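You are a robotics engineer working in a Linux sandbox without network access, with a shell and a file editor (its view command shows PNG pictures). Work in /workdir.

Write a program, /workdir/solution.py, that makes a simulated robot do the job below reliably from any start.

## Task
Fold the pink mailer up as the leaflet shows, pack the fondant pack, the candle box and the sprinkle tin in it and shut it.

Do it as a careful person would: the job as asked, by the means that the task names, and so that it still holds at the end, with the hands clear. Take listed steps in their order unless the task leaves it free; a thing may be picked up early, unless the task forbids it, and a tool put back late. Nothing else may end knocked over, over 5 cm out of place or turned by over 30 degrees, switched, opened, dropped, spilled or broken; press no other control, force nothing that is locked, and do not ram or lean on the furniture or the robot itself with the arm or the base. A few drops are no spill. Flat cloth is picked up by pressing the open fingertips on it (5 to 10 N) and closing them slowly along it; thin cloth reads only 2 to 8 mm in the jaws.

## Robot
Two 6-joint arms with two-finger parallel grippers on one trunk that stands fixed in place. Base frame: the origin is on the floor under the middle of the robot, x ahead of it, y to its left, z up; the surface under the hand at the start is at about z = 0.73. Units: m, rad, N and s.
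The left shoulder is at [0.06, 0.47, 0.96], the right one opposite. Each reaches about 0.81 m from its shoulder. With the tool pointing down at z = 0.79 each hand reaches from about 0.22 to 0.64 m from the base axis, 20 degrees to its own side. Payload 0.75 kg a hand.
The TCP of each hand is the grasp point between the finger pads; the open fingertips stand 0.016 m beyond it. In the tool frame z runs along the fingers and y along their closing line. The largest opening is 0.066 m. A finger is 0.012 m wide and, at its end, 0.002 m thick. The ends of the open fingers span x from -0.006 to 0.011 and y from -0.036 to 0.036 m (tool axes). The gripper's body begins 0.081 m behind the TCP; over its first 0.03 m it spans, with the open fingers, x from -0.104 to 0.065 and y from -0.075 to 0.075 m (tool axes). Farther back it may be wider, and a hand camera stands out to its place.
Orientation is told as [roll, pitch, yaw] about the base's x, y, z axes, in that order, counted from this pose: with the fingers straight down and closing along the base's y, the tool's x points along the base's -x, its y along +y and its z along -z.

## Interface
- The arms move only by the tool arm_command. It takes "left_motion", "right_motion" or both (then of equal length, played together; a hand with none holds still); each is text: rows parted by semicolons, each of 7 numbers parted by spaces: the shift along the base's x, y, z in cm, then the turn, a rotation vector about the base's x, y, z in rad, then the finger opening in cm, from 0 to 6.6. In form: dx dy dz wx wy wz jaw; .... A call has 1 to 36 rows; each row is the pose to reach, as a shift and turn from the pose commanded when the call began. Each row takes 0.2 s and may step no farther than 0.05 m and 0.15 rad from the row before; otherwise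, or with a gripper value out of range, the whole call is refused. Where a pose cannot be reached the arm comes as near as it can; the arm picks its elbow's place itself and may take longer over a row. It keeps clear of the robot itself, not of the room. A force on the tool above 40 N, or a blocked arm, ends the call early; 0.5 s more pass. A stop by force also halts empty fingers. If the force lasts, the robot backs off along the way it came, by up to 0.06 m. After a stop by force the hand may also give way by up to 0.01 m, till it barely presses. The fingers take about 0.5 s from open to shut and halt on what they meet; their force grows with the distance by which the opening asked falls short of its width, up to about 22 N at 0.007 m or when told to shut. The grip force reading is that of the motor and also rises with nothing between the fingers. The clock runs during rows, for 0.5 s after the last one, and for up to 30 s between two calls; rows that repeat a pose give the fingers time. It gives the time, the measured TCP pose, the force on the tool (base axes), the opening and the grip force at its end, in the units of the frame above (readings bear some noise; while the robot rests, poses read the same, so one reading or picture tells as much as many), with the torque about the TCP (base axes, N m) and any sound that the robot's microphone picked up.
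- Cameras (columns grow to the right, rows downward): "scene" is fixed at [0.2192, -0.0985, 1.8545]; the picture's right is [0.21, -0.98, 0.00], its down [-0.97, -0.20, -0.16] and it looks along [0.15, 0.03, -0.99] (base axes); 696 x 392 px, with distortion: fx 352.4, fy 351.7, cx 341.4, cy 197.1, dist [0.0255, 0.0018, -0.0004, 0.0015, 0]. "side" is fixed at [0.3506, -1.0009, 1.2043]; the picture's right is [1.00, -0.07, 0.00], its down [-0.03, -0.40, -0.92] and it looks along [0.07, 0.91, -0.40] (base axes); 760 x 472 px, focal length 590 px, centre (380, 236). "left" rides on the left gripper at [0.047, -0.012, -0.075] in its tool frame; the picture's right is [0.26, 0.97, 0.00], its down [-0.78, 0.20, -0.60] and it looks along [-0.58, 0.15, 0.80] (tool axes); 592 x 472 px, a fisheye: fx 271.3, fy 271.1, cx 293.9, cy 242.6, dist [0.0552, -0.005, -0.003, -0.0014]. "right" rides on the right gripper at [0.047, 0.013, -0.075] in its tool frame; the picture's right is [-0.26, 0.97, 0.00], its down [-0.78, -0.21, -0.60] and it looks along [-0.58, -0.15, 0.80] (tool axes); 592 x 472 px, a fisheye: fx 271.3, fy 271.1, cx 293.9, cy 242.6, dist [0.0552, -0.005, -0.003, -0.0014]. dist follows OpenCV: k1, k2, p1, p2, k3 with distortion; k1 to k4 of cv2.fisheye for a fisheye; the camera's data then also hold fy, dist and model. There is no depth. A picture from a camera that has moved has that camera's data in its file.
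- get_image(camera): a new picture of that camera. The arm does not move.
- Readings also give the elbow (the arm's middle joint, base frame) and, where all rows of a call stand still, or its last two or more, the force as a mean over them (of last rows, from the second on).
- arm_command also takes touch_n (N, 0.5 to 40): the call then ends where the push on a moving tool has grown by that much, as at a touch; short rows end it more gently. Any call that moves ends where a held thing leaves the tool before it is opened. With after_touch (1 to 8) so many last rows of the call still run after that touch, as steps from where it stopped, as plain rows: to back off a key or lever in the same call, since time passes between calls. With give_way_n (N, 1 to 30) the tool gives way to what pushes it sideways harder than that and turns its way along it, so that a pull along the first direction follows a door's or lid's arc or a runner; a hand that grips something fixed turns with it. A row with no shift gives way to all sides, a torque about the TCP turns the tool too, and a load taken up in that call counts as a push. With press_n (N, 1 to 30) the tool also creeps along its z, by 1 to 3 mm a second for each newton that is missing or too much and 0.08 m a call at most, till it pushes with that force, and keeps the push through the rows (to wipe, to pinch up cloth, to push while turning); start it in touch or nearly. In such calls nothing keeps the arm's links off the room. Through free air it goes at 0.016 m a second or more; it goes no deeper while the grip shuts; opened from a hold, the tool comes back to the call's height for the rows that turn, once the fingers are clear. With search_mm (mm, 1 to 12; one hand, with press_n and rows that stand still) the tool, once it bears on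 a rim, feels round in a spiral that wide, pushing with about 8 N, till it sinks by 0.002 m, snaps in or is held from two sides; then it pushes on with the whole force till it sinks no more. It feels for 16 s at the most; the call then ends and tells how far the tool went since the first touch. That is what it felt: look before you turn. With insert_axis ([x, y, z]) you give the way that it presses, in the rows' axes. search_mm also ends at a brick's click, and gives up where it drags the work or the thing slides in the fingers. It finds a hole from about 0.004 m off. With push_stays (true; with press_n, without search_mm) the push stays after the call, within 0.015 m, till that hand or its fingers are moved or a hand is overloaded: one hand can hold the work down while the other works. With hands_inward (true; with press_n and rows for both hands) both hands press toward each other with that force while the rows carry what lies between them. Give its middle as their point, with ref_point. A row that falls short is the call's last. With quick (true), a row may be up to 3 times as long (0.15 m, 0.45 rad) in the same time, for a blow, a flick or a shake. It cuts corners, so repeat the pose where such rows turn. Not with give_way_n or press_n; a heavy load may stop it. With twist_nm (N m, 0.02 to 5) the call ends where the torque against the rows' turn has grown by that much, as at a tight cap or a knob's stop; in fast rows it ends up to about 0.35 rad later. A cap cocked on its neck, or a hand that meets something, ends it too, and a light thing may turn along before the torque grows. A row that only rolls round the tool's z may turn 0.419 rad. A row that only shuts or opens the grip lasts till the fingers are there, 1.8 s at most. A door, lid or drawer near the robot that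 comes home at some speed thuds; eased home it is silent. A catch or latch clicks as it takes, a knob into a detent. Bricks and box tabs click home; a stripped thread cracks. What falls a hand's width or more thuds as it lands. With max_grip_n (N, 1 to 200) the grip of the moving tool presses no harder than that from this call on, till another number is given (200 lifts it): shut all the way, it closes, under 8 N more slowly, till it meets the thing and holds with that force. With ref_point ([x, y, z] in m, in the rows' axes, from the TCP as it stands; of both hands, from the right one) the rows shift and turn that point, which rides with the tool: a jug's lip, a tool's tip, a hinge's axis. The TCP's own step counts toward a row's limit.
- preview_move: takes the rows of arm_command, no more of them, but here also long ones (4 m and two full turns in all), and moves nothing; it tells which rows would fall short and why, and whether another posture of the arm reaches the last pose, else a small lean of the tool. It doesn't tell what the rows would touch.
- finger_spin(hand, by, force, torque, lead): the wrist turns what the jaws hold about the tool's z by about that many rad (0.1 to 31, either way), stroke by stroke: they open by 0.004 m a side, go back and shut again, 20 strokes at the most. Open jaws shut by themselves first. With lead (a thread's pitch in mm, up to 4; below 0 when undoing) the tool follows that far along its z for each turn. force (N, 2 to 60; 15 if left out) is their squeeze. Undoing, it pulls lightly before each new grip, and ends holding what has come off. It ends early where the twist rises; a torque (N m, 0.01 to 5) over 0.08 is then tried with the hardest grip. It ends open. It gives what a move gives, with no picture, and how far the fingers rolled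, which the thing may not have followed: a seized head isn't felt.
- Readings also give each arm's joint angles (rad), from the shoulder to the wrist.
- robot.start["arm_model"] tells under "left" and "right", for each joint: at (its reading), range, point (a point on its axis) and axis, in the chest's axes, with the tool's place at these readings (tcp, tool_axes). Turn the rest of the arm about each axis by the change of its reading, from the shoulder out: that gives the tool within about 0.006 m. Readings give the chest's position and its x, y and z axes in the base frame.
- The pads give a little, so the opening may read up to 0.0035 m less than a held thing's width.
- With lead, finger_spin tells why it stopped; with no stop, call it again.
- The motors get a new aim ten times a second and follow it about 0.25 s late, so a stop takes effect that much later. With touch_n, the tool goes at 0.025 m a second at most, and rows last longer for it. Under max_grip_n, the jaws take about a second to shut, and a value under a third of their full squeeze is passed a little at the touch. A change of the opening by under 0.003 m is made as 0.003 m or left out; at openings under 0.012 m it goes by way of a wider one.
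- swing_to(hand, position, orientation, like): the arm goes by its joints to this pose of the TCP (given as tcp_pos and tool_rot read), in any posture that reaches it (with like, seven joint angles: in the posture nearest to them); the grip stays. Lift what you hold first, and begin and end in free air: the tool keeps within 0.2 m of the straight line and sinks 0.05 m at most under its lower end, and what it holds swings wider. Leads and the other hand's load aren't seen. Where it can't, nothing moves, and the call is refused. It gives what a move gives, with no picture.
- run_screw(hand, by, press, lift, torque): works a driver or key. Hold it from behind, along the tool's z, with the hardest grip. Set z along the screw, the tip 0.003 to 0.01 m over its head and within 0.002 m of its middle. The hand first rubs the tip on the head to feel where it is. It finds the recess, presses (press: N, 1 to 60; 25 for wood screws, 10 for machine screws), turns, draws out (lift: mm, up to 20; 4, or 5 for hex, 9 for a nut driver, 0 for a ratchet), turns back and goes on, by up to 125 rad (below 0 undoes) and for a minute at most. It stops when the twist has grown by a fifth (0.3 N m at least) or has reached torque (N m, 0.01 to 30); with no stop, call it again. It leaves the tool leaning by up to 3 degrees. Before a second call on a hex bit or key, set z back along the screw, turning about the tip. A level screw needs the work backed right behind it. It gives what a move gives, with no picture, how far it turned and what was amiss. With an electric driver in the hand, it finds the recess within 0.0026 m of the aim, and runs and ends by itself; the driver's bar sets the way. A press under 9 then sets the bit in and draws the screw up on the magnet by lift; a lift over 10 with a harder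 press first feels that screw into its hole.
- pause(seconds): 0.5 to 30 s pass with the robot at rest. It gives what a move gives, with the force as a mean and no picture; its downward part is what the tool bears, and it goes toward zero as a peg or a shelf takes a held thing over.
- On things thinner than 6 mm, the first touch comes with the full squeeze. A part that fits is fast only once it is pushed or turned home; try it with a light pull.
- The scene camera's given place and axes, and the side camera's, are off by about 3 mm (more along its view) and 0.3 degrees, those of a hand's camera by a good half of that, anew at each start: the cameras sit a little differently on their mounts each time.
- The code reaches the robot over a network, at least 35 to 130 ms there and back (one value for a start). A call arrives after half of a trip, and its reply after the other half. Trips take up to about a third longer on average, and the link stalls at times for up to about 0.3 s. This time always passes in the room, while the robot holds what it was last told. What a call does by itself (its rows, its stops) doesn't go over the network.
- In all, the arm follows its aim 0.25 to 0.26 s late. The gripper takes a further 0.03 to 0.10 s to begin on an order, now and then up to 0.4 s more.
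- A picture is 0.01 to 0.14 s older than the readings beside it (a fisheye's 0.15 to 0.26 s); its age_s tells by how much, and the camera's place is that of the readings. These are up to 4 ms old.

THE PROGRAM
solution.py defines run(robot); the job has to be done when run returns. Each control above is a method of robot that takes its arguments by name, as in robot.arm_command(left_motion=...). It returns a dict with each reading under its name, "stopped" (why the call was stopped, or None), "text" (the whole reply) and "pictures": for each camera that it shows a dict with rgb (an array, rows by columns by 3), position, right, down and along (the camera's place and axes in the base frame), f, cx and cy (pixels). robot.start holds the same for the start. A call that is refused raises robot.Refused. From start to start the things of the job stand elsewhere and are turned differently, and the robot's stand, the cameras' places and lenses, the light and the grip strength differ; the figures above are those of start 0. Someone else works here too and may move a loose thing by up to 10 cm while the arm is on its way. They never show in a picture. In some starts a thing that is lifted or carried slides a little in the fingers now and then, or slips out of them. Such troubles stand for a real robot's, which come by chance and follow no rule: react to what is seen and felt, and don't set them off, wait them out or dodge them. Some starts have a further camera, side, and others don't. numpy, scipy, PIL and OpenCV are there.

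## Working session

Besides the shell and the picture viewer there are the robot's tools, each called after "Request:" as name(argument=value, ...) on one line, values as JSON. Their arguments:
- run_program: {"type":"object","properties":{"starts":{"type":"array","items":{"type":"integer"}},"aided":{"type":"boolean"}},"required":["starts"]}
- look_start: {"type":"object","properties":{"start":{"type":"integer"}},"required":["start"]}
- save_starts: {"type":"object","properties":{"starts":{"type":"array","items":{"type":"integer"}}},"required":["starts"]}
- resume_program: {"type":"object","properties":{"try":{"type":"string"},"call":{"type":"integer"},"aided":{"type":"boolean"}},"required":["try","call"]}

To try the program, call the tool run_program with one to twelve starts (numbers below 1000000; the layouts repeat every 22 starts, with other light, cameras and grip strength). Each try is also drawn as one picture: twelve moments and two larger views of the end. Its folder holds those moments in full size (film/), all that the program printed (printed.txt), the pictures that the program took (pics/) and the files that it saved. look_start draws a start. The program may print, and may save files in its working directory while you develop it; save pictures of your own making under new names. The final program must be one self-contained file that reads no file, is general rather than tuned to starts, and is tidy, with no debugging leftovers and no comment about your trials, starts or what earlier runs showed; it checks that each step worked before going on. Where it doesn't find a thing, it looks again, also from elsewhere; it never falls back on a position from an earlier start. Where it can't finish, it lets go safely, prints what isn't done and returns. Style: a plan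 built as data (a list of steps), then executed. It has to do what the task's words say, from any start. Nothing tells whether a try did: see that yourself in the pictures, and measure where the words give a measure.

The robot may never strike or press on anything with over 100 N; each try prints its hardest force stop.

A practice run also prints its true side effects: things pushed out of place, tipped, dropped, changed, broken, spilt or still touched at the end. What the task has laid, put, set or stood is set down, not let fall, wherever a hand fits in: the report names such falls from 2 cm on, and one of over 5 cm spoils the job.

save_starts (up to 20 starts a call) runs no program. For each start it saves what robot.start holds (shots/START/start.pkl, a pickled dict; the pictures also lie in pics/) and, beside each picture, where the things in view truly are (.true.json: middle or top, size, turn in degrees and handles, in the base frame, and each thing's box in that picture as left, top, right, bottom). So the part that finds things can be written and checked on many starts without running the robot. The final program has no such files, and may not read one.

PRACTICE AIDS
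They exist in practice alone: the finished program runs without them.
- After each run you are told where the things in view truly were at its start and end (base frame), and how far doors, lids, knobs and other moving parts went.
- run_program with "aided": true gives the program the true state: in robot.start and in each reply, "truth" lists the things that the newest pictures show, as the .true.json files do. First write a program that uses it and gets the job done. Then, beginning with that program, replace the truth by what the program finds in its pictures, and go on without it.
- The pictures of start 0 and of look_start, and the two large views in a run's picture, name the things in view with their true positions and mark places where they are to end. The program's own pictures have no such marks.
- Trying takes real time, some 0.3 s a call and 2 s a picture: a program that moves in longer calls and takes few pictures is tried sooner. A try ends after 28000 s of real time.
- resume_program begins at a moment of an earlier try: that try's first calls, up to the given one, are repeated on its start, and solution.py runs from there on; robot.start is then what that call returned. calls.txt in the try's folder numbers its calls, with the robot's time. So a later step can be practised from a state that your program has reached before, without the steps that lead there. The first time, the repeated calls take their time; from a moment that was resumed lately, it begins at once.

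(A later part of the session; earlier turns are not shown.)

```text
truly, at the start (base frame, m): pink mailer middle [0.268, -0.294, 0.731], turned -73.0 degrees; fondant pack middle [0.359, 0.106, 0.746], turned 83.0 degrees; pink mailer inside top [0.271, -0.293, 0.733], turned -73.0 degrees; candle box middle [0.269, 0.109, 0.746], turned 92.0 degrees; sprinkle tin middle [0.448, 0.103, 0.746], turned 88.0 degrees; pink mailer right back ear middle [0.392, -0.378, 0.731], turned to 0.0 degrees (shut 90.0, open 0.0); pink mailer right lid wing middle [0.481, -0.343, 0.731], turned to 0.0 degrees (shut 90.0, open 0.0); pink mailer right outer wall middle [0.306, -0.419, 0.731], turned to -0.0 degrees (shut 90.0, open 0.0); pink mailer right wall top middle [0.317, -0.457, 0.731], turned to 0.0 degrees (shut 90.0, open 0.0); pink mailer right inner wall middle [0.329, -0.494, 0.731], turned to 0.0 degrees (shut 90.0, open 0.0); pink mailer back wall middle [0.359, -0.266, 0.731], turned to -0.0 degrees (shut 90.0, open 0.0); pink mailer lid middle [0.449, -0.239, 0.731], turned to -0.0 degrees (shut 90.0, open 0.0); pink mailer tuck flap middle [0.535, -0.213, 0.731], turned to -0.0 degrees (shut 90.0, open 0.0); goods board middle [0.359, 0.106, 0.734], turned 88.0 degrees; pink mailer right front ear middle [0.212, -0.433, 0.731], turned to -0.0 degrees (shut 90.0, open 0.0); pink mailer left lid wing middle [0.417, -0.134, 0.731], turned to 0.0 degrees (shut 90.0, open 0.0)
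truly, at the end (base frame, m): pink mailer middle [0.33, -0.174, 0.731], turned -97.0 degrees; fondant pack middle [0.34, -0.208, 0.741], turned 172.0 degrees; pink mailer inside top [0.334, -0.175, 0.733], turned -97.0 degrees; candle box middle [0.345, -0.142, 0.741], turned -14.0 degrees; sprinkle tin middle [0.346, -0.174, 0.758], turned 90.0 degrees; goods board middle [0.358, 0.107, 0.734], turned 88.0 degrees; pink mailer right wall top middle [0.319, -0.264, 0.804], turned to 94.1 degrees (shut 90.0, open 0.0); pink mailer right outer wall middle [0.318, -0.267, 0.768], turned to 89.7 degrees (shut 90.0, open 0.0); pink mailer right front ear middle [0.286, -0.26, 0.767], turned to 89.5 degrees (shut 90.0, open 0.0); pink mailer right inner wall middle [0.319, -0.26, 0.768], turned to 85.3 degrees (shut 90.0, open 0.0); pink mailer right back ear middle [0.35, -0.268, 0.766], turned to 89.5 degrees (shut 90.0, open 0.0); pink mailer right lid wing middle [0.321, -0.253, 0.775], turned to 96.5 degrees (shut 90.0, open 0.0); pink mailer left wall top middle [0.342, -0.085, 0.804], turned to 94.1 degrees (shut 90.0, open 0.0); pink mailer left front ear middle [0.309, -0.081, 0.767], turned to 89.5 degrees (shut 90.0, open 0.0); pink mailer left outer wall middle [0.342, -0.082, 0.768], turned to 89.6 degrees (shut 90.0, open 0.0); pink mailer lid middle [0.33, -0.174, 0.802], turned to 91.0 degrees (shut 90.0, open 0.0)
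truly, parts that move: pink mailer right back ear turns from 90 (shut) to 0 (open) degrees: 0 at the start, -0.9 to 155.9 on the way, 89.5 at the end; pink mailer right lid wing turns from 90 (shut) to 0 (open) degrees: 0 at the start, -1.5 to 162.6 on the way, 96.5 at the end; pink mailer right outer wall turns from 90 (shut) to 0 (open) degrees: -0 at the start, -0.5 to 90.4 on the way, 89.7 at the end; pink mailer right wall top turns from 90 (shut) to 0 (open) degrees: 0 at the start, 0 to 95.5 on the way, 94.1 at the end; pink mailer right inner wall turns from 90 (shut) to 0 (open) degrees: 0 at the start, 0 to 109.7 on the way, 85.3 at the end; pink mailer back wall turns from 90 (shut) to 0 (open) degrees: -0 at the start, -0 to 138.3 on the way, 91 at the end; pink mailer lid turns from 90 (shut) to 0 (open) degrees: -0 at the start, -7.2 to 91.3 on the way, 91 at the end; pink mailer tuck flap turns from 90 (shut) to 0 (open) degrees: -0 at the start, -0 to 139 on the way, 88.6 at the end
lift the back wall: the card is not bent far enough
The mailer is packed and shut.

start 241: the program ran to its end; ended at 1466 s after 571 calls; force stops 0; side effects: none; picture: runs/078_start241/film.png
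truly, at the start (base frame, m): pink mailer middle [0.305, -0.291, 0.731], turned -90.0 degrees; fondant pack middle [0.479, 0.157, 0.746], turned -37.0 degrees; pink mailer inside top [0.309, -0.291, 0.733], turned -90.0 degrees; candle box middle [0.527, 0.233, 0.746], turned -28.0 degrees; sprinkle tin middle [0.431, 0.081, 0.746], turned -32.0 degrees; pink mailer left inner wall middle [0.306, -0.082, 0.731], turned to 0.0 degrees (shut 90.0, open 0.0); pink mailer right lid wing middle [0.494, -0.401, 0.731], turned to 0.0 degrees (shut 90.0, open 0.0); goods board middle [0.479, 0.157, 0.734], turned -32.0 degrees; pink mailer lid middle [0.495, -0.291, 0.731], turned to -0.0 degrees (shut 90.0, open 0.0); pink mailer right back ear middle [0.399, -0.408, 0.731], turned to 0.0 degrees (shut 90.0, open 0.0); pink mailer back wall middle [0.401, -0.291, 0.731], turned to -0.0 degrees (shut 90.0, open 0.0); pink mailer left wall top middle [0.306, -0.121, 0.731], turned to 0.0 degrees (shut 90.0, open 0.0); pink mailer tuck flap middle [0.585, -0.292, 0.731], turned to -0.0 degrees (shut 90.0, open 0.0); pink mailer left outer wall middle [0.305, -0.161, 0.731], turned to -0.0 degrees (shut 90.0, open 0.0); pink mailer right outer wall middle [0.305, -0.421, 0.731], turned to -0.0 degrees (shut 90.0, open 0.0); pink mailer left lid wing middle [0.495, -0.182, 0.731], turned to 0.0 degrees (shut 90.0, open 0.0)
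truly, at the end (base frame, m): pink mailer middle [0.336, -0.172, 0.731], turned -97.0 degrees; fondant pack middle [0.346, -0.206, 0.741], turned -11.0 degrees; pink mailer inside top [0.34, -0.172, 0.733], turned -97.0 degrees; candle box middle [0.347, -0.143, 0.741], turned -6.0 degrees; sprinkle tin middle [0.353, -0.176, 0.758], turned -27.0 degrees; pink mailer right wall top middle [0.326, -0.261, 0.804], turned to 94.5 degrees (shut 90.0, open 0.0); pink mailer right outer wall middle [0.325, -0.265, 0.768], turned to 89.7 degrees (shut 90.0, open 0.0); pink mailer right front ear middle [0.293, -0.257, 0.767], turned to 89.5 degrees (shut 90.0, open 0.0); pink mailer right inner wall middle [0.326, -0.258, 0.768], turned to 84.9 degrees (shut 90.0, open 0.0); goods board middle [0.482, 0.155, 0.734], turned -32.0 degrees; pink mailer right lid wing middle [0.328, -0.251, 0.775], turned to 94.9 degrees (shut 90.0, open 0.0); pink mailer right back ear middle [0.357, -0.265, 0.766], turned to 89.5 degrees (shut 90.0, open 0.0); pink mailer left wall top middle [0.346, -0.082, 0.804], turned to 94.0 degrees (shut 90.0, open 0.0); pink mailer left front ear middle [0.314, -0.079, 0.767], turned to 90.0 degrees (shut 90.0, open 0.0); pink mailer left outer wall middle [0.347, -0.079, 0.768], turned to 89.7 degrees (shut 90.0, open 0.0); pink mailer lid middle [0.336, -0.172, 0.802], turned to 91.1 degrees (shut 90.0, open 0.0)
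truly, parts that move: pink mailer left inner wall turns from 90 (shut) to 0 (open) degrees: 0 at the start, 0 to 108.7 on the way, 85.4 at the end; pink mailer right lid wing turns from 90 (shut) to 0 (open) degrees: 0 at the start, -1.5 to 159.9 on the way, 94.9 at the end; pink mailer lid turns from 90 (shut) to 0 (open) degrees: -0 at the start, -7.3 to 91.3 on the way, 91.1 at the end; pink mailer right back ear turns from 90 (shut) to 0 (open) degrees: 0 at the start, -1 to 158.4 on the way, 89.5 at the end; pink mailer back wall turns from 90 (shut) to 0 (open) degrees: -0 at the start, -0 to 137.7 on the way, 91 at the end; pink mailer left wall top turns from 90 (shut) to 0 (open) degrees: 0 at the start, -0.3 to 98.2 on the way, 94 at the end; pink mailer tuck flap turns from 90 (shut) to 0 (open) degrees: -0 at the start, -0 to 137.1 on the way, 88.5 at the end; pink mailer left outer wall turns from 90 (shut) to 0 (open) degrees: -0 at the start, -0.3 to 90.4 on the way, 89.7 at the end
lift the front wall: the card is not bent far enough
pack the candle box: the candle box has been moved
The mailer is packed and shut.
```

```bash
cd /workdir && md5sum solution.py && ls runs/078_start232 && ls runs/078_start232/film | head -30 && for s in 232 233 234 235 236 237 238 239 240 241; do echo "== $s"; cat runs/078_start$s/printed.txt; done; head -5 runs/078_start238/calls.txt; for s in 220 222 228 230 231; do echo "== $s"; cat runs/077_start$s/printed.txt; done
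```

```text
8f92288f0f82d8fda7ccf8ee7b6af239  solution.py
calls.txt
film
film.png
pics
printed.txt
solution.py
00_0s.png
01_62s.png
02_145s.png
03_271s.png
04_459s.png
05_580s.png
06_722s.png
07_909s.png
08_1000s.png
09_1068s.png
10_1201s.png
11_1301s.png
== 232
The mailer is packed and shut.
== 233
lift the front wall: the card is not bent far enough
The mailer is packed and shut.
== 234
lift the back wall: the card is not bent far enough
lift the front wall: the card is not bent far enough
pack the candle box: the candle box does not stay where it is seen
The mailer is packed and shut.
== 235
lift the back wall: the card is not bent far enough
lift the front wall: the card is not bent far enough
The mailer is packed and shut.
== 236
lift the back wall: the card is not bent far enough
lift the front wall: the card is not bent far enough
The mailer is packed and shut.
== 237
lift the front wall: the card is not bent far enough
The mailer is packed and shut.
== 238
lift the front wall: the card is not bent far enough
lift the left edge: the card is not bent far enough
The mailer is packed and shut.
== 239
lift the front wall: the card is not bent far enough
fold the left wing: the card is not bent far enough
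The mailer is packed and shut.
== 240
lift the back wall: the card is not bent far enough
The mailer is packed and shut.
== 241
lift the front wall: the card is not bent far enough
pack the candle box: the candle box has been moved
The mailer is packed and shut.
1 0.8 s swing_to
2 3.0 s arm_command
3 3.8 s swing_to
4 4.5 s swing_to
5 9.8 s arm_command
== 220
pack the sprinkle tin: the left arm stopped short (stopped in row 4 (left hand): the held thing left the tool; the commanded pose is now the measured one)
The mailer is packed and shut.
== 222
lift the front wall: the card is not bent far enough
pack the fondant pack: the left arm stopped short (stopped in row 4 (left hand): the held thing left the tool; the commanded pose is now the measured one)
The mailer is packed and shut.
== 228
roll the right wall over: the tabs of the right wall were not heard to click home
pack the candle box: the candle box is not in the hand
The mailer is packed and shut.
== 230
lift the front wall: the card is not bent far enough
pack the candle box: the left arm stopped short (stopped in row 4 (left hand): the held thing left the tool; the commanded pose is now the measured one)
The mailer is packed and shut.
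== 231
lift the front wall: the card is not bent far enough
roll the right wall over: the tabs of the right wall were not heard to click home
roll the right wall over: the right hand meets too much force
pack the candle box: the left arm stopped short (stopped in row 8 (left hand): the held thing left the tool; the commanded pose is now the measured one)
The mailer is packed and shut.
```

```bash
cd /workdir && for s in 233 237 238; do echo "== $s"; grep -niE "stop|force" runs/078_start$s/calls.txt | grep -viE "touch" | cut -c1-220 | head -12; done; grep -n "does not stay\|has been moved\|slip" solution.py
```

```text
== 233
== 237
== 238
1468:                    'the %s has been moved out of easy reach' % name, Missed)
1481:            raise Failed('the %s does not stay where it is seen' % name)
1485:        require(seen is None or np.linalg.norm(seen[:2] - grip.tip[:2]) < 0.007, 'the %s has been moved' % name)
1558:        require(self.has_load(), 'the %s slipped out of the hand' % name)
```

```bash
cd /workdir && python3 - <<'E'
from PIL import Image, ImageDraw
import glob
ims=[]
for s in range(232,242):
    f=sorted(glob.glob(f'runs/078_start{s}/film/11_*'))[0]
    im=Image.open(f).convert('RGB'); print(im.size)
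    im.thumbnail((560,420)); ImageDraw.Draw(im).text((5,5),str(s),fill=(255,0,0)); ims.append(im)
w,h=ims[0].size
M=Image.new('RGB',(w*3,h*4),'white')
for i,im in enumerate(ims): M.paste(im,((i%3)*w,(i//3)*h))
M.save('end078.png')
E
sed -n 1440,1570p solution.py; tail -30 runs/078_start238/calls.txt; ls runs/078_start238/pics | tail -8; cat runs/078_start238/calls.txt | awk '{$1="";$2="";print}' | sort | uniq -c
```

```text
(640, 400)
(640, 400)
(640, 400)
(640, 400)
(640, 400)
(640, 400)
(640, 400)
(640, 400)
(640, 400)
(640, 400)
        require(clicked or self.presses[side] > 2, 'the tabs of the %s wall were not heard to click home' % side, Missed)
        creases = (*wall_creases(side), side + ' front ear', side + ' back ear', 'front', 'back')
        self.locked.update(creases)
        for panel, degrees in zip(creases, (90, 86, 94, 90, 90, 88, 90)):
            self.tracker.expect(panel, degrees, 1.5)

    # ------------------------------------------------------------ the goods

    def grips(self, name, place=None):
        """The ways to take a good by its long sides, leaning along it: the hand, its grip, the poses above it and the box."""
        good, (x, y, yaw) = GOODS[name], self.goods[name]
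        tip, over_box = vec(x, y, self.support(x, y) + 0.0025), self.placed(self.way_into_box(name)[0], place)
        for hand in HANDS:
            shoulder = self.rig.arms[hand].chain.points[1] - tip
            angles = yaw + vec(0, 180, 8, -8, 188, 172) * DEG
            if good.length == good.width:
                angles = math.atan2(shoulder[1], shoulder[0]) + vec(35, -35, 15, -15, 80, -80) * DEG
            for angle in angles:
                grip = pose(tip, lean(turn(W, angle) @ U, good.lean), W, OPEN)
                yield hand, grip, moved(grip, 0.06 * W - 0.01 * grip.rot[:, 2]), over_box

    def pick(self, name):
        """Takes a good up, following it if it is moved on the way."""
        rig, planned = self.rig, self.goods[name]
        self.find_goods(name)
        for _ in range(5):
            hand, grip, above, _ = choice = max(self.grips(name), key=rig.ease)
            require(rig.ease(choice) > 0.005 or np.linalg.norm(self.goods[name][:2] - planned[:2]) < 0.015,
                    'the %s has been moved out of easy reach' % name, Missed)
            self.park(other(hand))
            rig.travel(hand, above)
            expected, seen = self.goods[name], self.sight(rig.view(hand), name)
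            if seen is None:
                self.park(hand)
                self.find_goods(name)
                continue
            self.goods[name] = seen
            self.note_obstacles()
            if np.linalg.norm(seen[:2] - expected[:2]) < 0.015:
                break
        else:
            raise Failed('the %s does not stay where it is seen' % name)
        grip = min((p for h, p, *_ in self.grips(name) if h == hand), key=lambda p: apart(p, grip)[1])
        rig.move(hand, [moved(grip, 0.028 * W)], pace=0.015, stay=2, free=True)
        seen = self.sight(rig.view(hand), name)
        require(seen is None or np.linalg.norm(seen[:2] - grip.tip[:2]) < 0.007, 'the %s has been moved' % name)
        rig.move(hand, [grip, grip._replace(push=-3 * W)], pace=0.008, stay=2)
        rise = rig.where(hand).tip[2] - grip.tip[2]
        require(rise < 0.011, 'a finger came down on the %s' % name)
        grip = moved(grip, (rise + 0.003) * W)
        rig.move(hand, [grip], stay=1)
        rig.move(hand, [grip._replace(jaw=0)], stay=6, max_grip_n=4.5)
        along = grip.rot.T @ unit(grip.rot[:, 2] * (1, 1, 0))
        rig.arms[hand].load = np.array([(*(TIP + k * (GOODS[name].length - 0.03) / 2 * along), 0.018) for k in (-1, 0, 1)])
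        self.carried = hand, name, grip._replace(jaw=0)
        self.note_obstacles(name)
        rig.move(hand, [moved(rig.goal(hand), 0.05 * W)], pace=0.015)
        require(self.has_load(), 'the %s is not in the hand' % name)

    def has_load(self):
        hand, name, _ = self.carried
        return abs(self.rig.arms[hand].gap - GOODS[name].width) < 0.008

    def set_down(self, down):
        """Lowers the carried good from above till it rests, lets go and rises again."""
        hand, name, _ = self.carried
        above, free = self.rig.goal(hand), down._replace(jaw=GOODS[name].width + 0.006)
        self.rig.move(hand, [moved(down, 0.045 * W), moved(down, 0.012 * W)], pace=0.015, stay=1, free=True)
        self.rig.move(hand, [down._replace(push=-1.5 * W)], pace=0.004, stay=2)
        self.rig.move(hand, [free], stay=3, max_grip_n=200)
        self.carried, self.rig.arms[hand].load = None, np.zeros((0, 4))
        self.rig.move(hand, [moved(free, 0.03 * W), above._replace(jaw=OPEN)], pace=0.015, stay=2)

    def put_back(self):
        """Returns the carried good to where it was taken, unless it has been lost."""
        hand, _, grip = self.carried
        if self.has_load():
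            self.rig.move(hand, [moved(self.rig.goal(hand), 0.03 * W)], pace=0.015)
            self.rig.travel(hand, moved(grip, 0.06 * W))
            self.set_down(grip)
        else:
            self.rig.move(hand, [self.rig.goal(hand)._replace(jaw=0.03)], stay=1, max_grip_n=200)
            self.carried, self.rig.arms[hand].load = None, np.zeros((0, 4))

    def free_spot(self, good):
        """The v and w where a good can rest in the box: on the floor clear of the lid's wings, or else on the others."""
        reach = good.width / 2 + 0.011
        for v in (-0.031, 0.031, -0.039, 0.039, -0.047, 0.047):
            if all(v + reach < low or v - reach > high for low, high, _ in self.packed.values()):
                return v, 2 * HALF
        lows, highs, tops = zip(*self.packed.values())
        return (min(lows) + max(highs)) / 2, max(tops)

    def way_into_box(self, name):
        """The hand's poses with a good over the box and resting in it."""
        good = GOODS[name]
        v, rest = self.free_spot(good)
        down = pose(vec(min(0.018, 0.0485 - good.length / 2), v, rest + 0.0055), lean(-U, good.lean), W)
        return moved(down, (0.1 - down.tip[2]) * W - 0.012 * U), down

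    def shows_in_box(self, name, camera):
        """Whether a good shows in the box. If so, it is noted as packed."""
        top = self.free_spot(GOODS[name])[1] + GOODS_HEIGHT
        points = self.tracker.patch(self.rig.view(camera), GOODS[name], TABLE + top)
        points = (points - self.place[:2]) @ turn(W, self.place[2])[:2, :2]
        inside = points[np.all(abs(points) < (0.059, 0.087), 1)]
        if len(inside) > max(40, 0.7 * np.sum(np.linalg.norm(points, axis=1) < 0.15)):
            self.packed[name] = *np.percentile(inside[:, 1], (1, 99)), top
            self.note_obstacles()
        return name in self.packed

    def pack(self, name):
        self.park(*HANDS)
        if self.shows_in_box(name, 'scene'):
            return
        self.pick(name)
        hand, (over_box, down) = self.carried[0], self.way_into_box(name)
        self.travel(hand, over_box)
        require(self.has_load(), 'the %s slipped out of the hand' % name)
        self.look(hand)
        self.set_down(self.placed(down))
        self.tracker.loosen(0.002, 1)
        self.look(hand)
        require(self.shows_in_box(name, hand), 'the %s does not show in the box' % name)

    # ------------------------------------------------------------ the lid

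    def crease_tuck(self, hand):
        """Pinches the tuck flap by its side and swings it over."""
        def at(degrees, jaw=0.0, depth=0.018):
            point, beyond = (self.spot('tuck', 0.2467 + r, (0.078 - depth) * out[1], 0, {'tuck': degrees}) for r in (0.046, 1))
553 1362.0 s arm_command
554 1366.2 s arm_command
555 1369.0 s arm_command
556 1372.3 s arm_command
557 1373.5 s arm_command
558 1374.3 s swing_to
559 1376.2 s arm_command
560 1377.0 s swing_to
561 1378.7 s arm_command
562 1385.3 s pause
563 1388.7 s arm_command
564 1392.2 s pause
565 1392.3 s get_image
566 1392.4 s get_image
567 1392.5 s get_image
568 1400.0 s arm_command
569 1402.0 s arm_command
570 1407.2 s arm_command
571 1409.2 s arm_command
572 1417.7 s pause
573 1417.8 s get_image
574 1417.9 s get_image
575 1418.0 s get_image
576 1423.8 s swing_to
577 1428.6 s arm_command
578 1429.4 s swing_to
579 1430.2 s swing_to
580 1432.5 s arm_command
581 1437.1 s arm_command
582 1437.9 s swing_to
603_right.json
603_right.png
609_scene.json
609_scene.png
610_left.json
610_left.png
611_right.json
611_right.png
    353   s arm_command
    187   s get_image
     25   s pause
     17   s swing_to
```

View /workdir/end078.png

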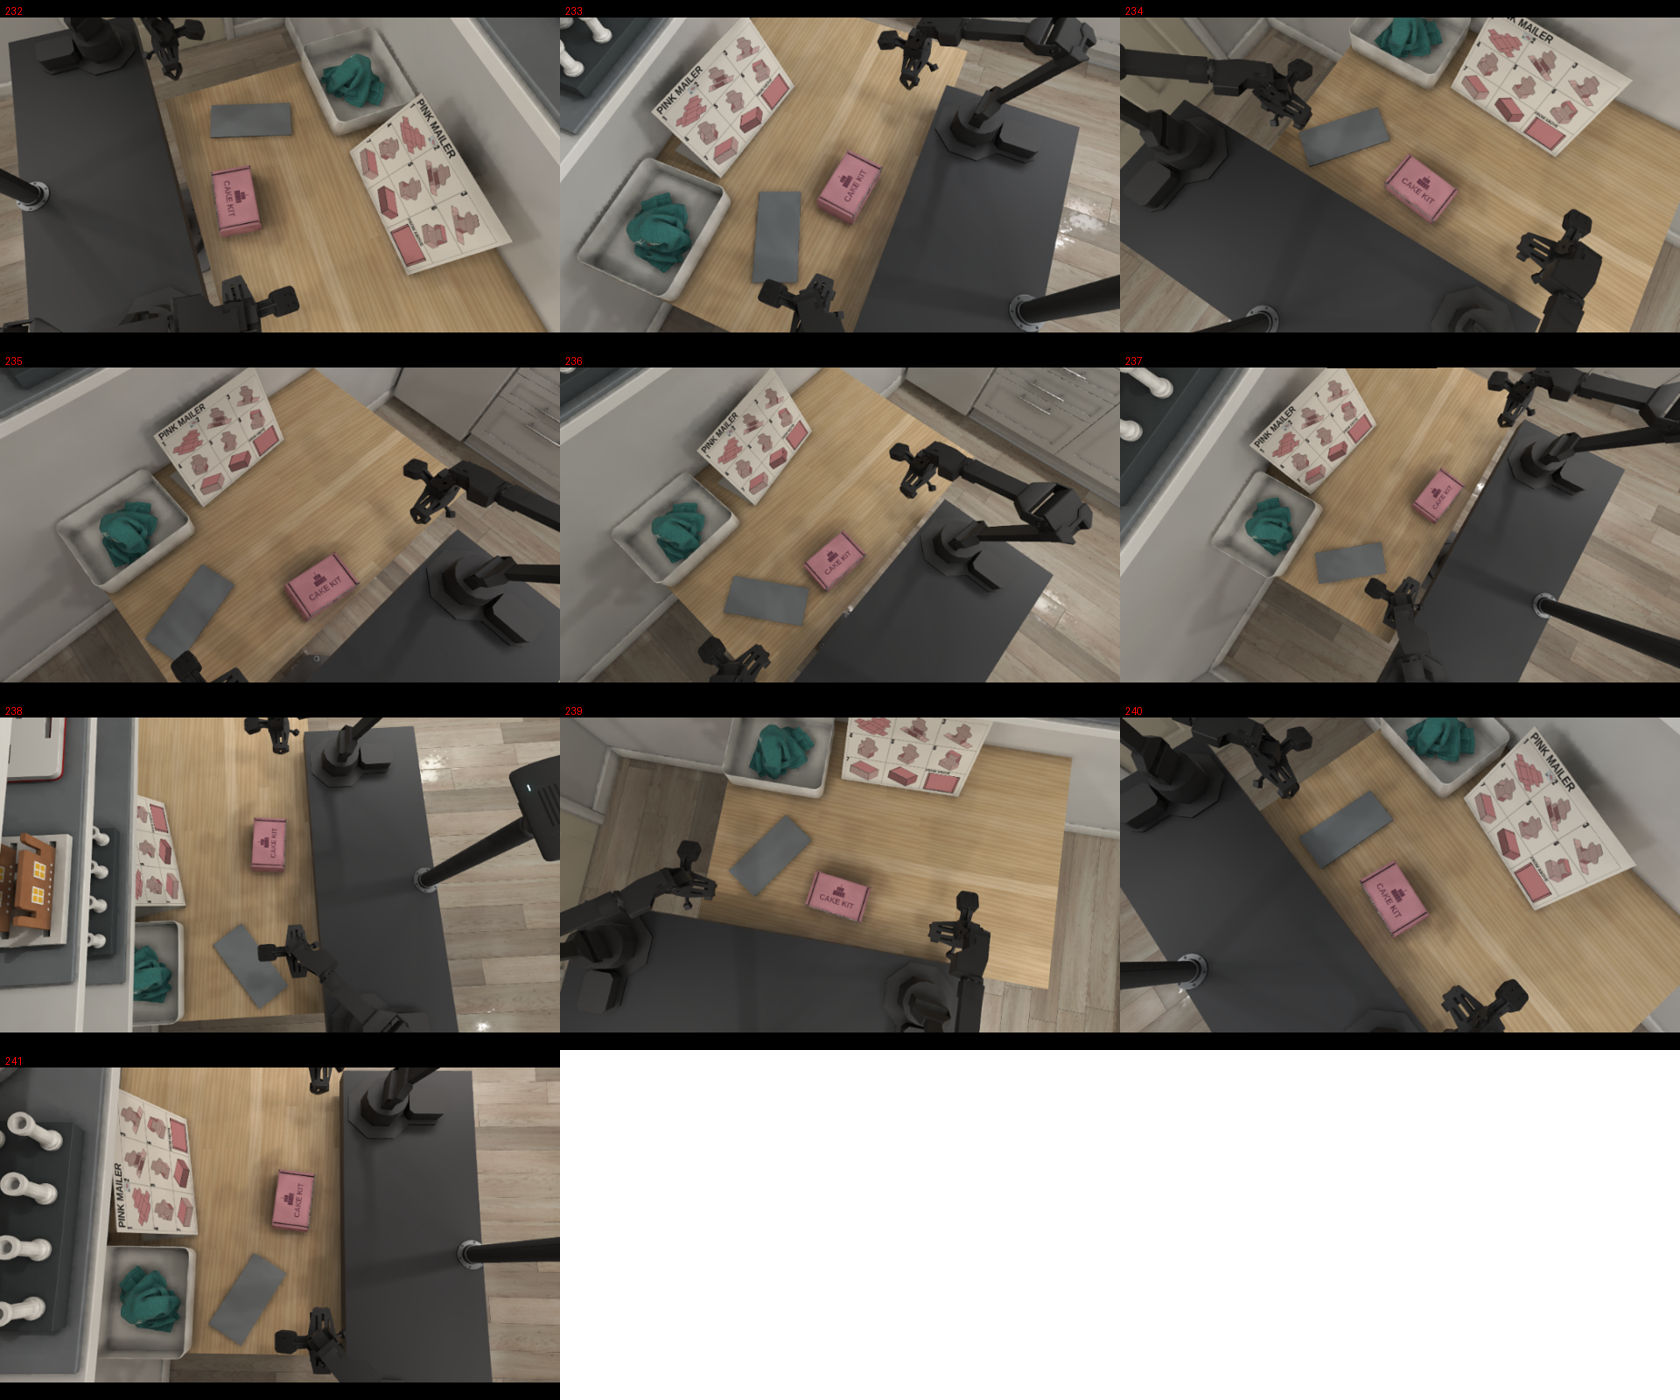

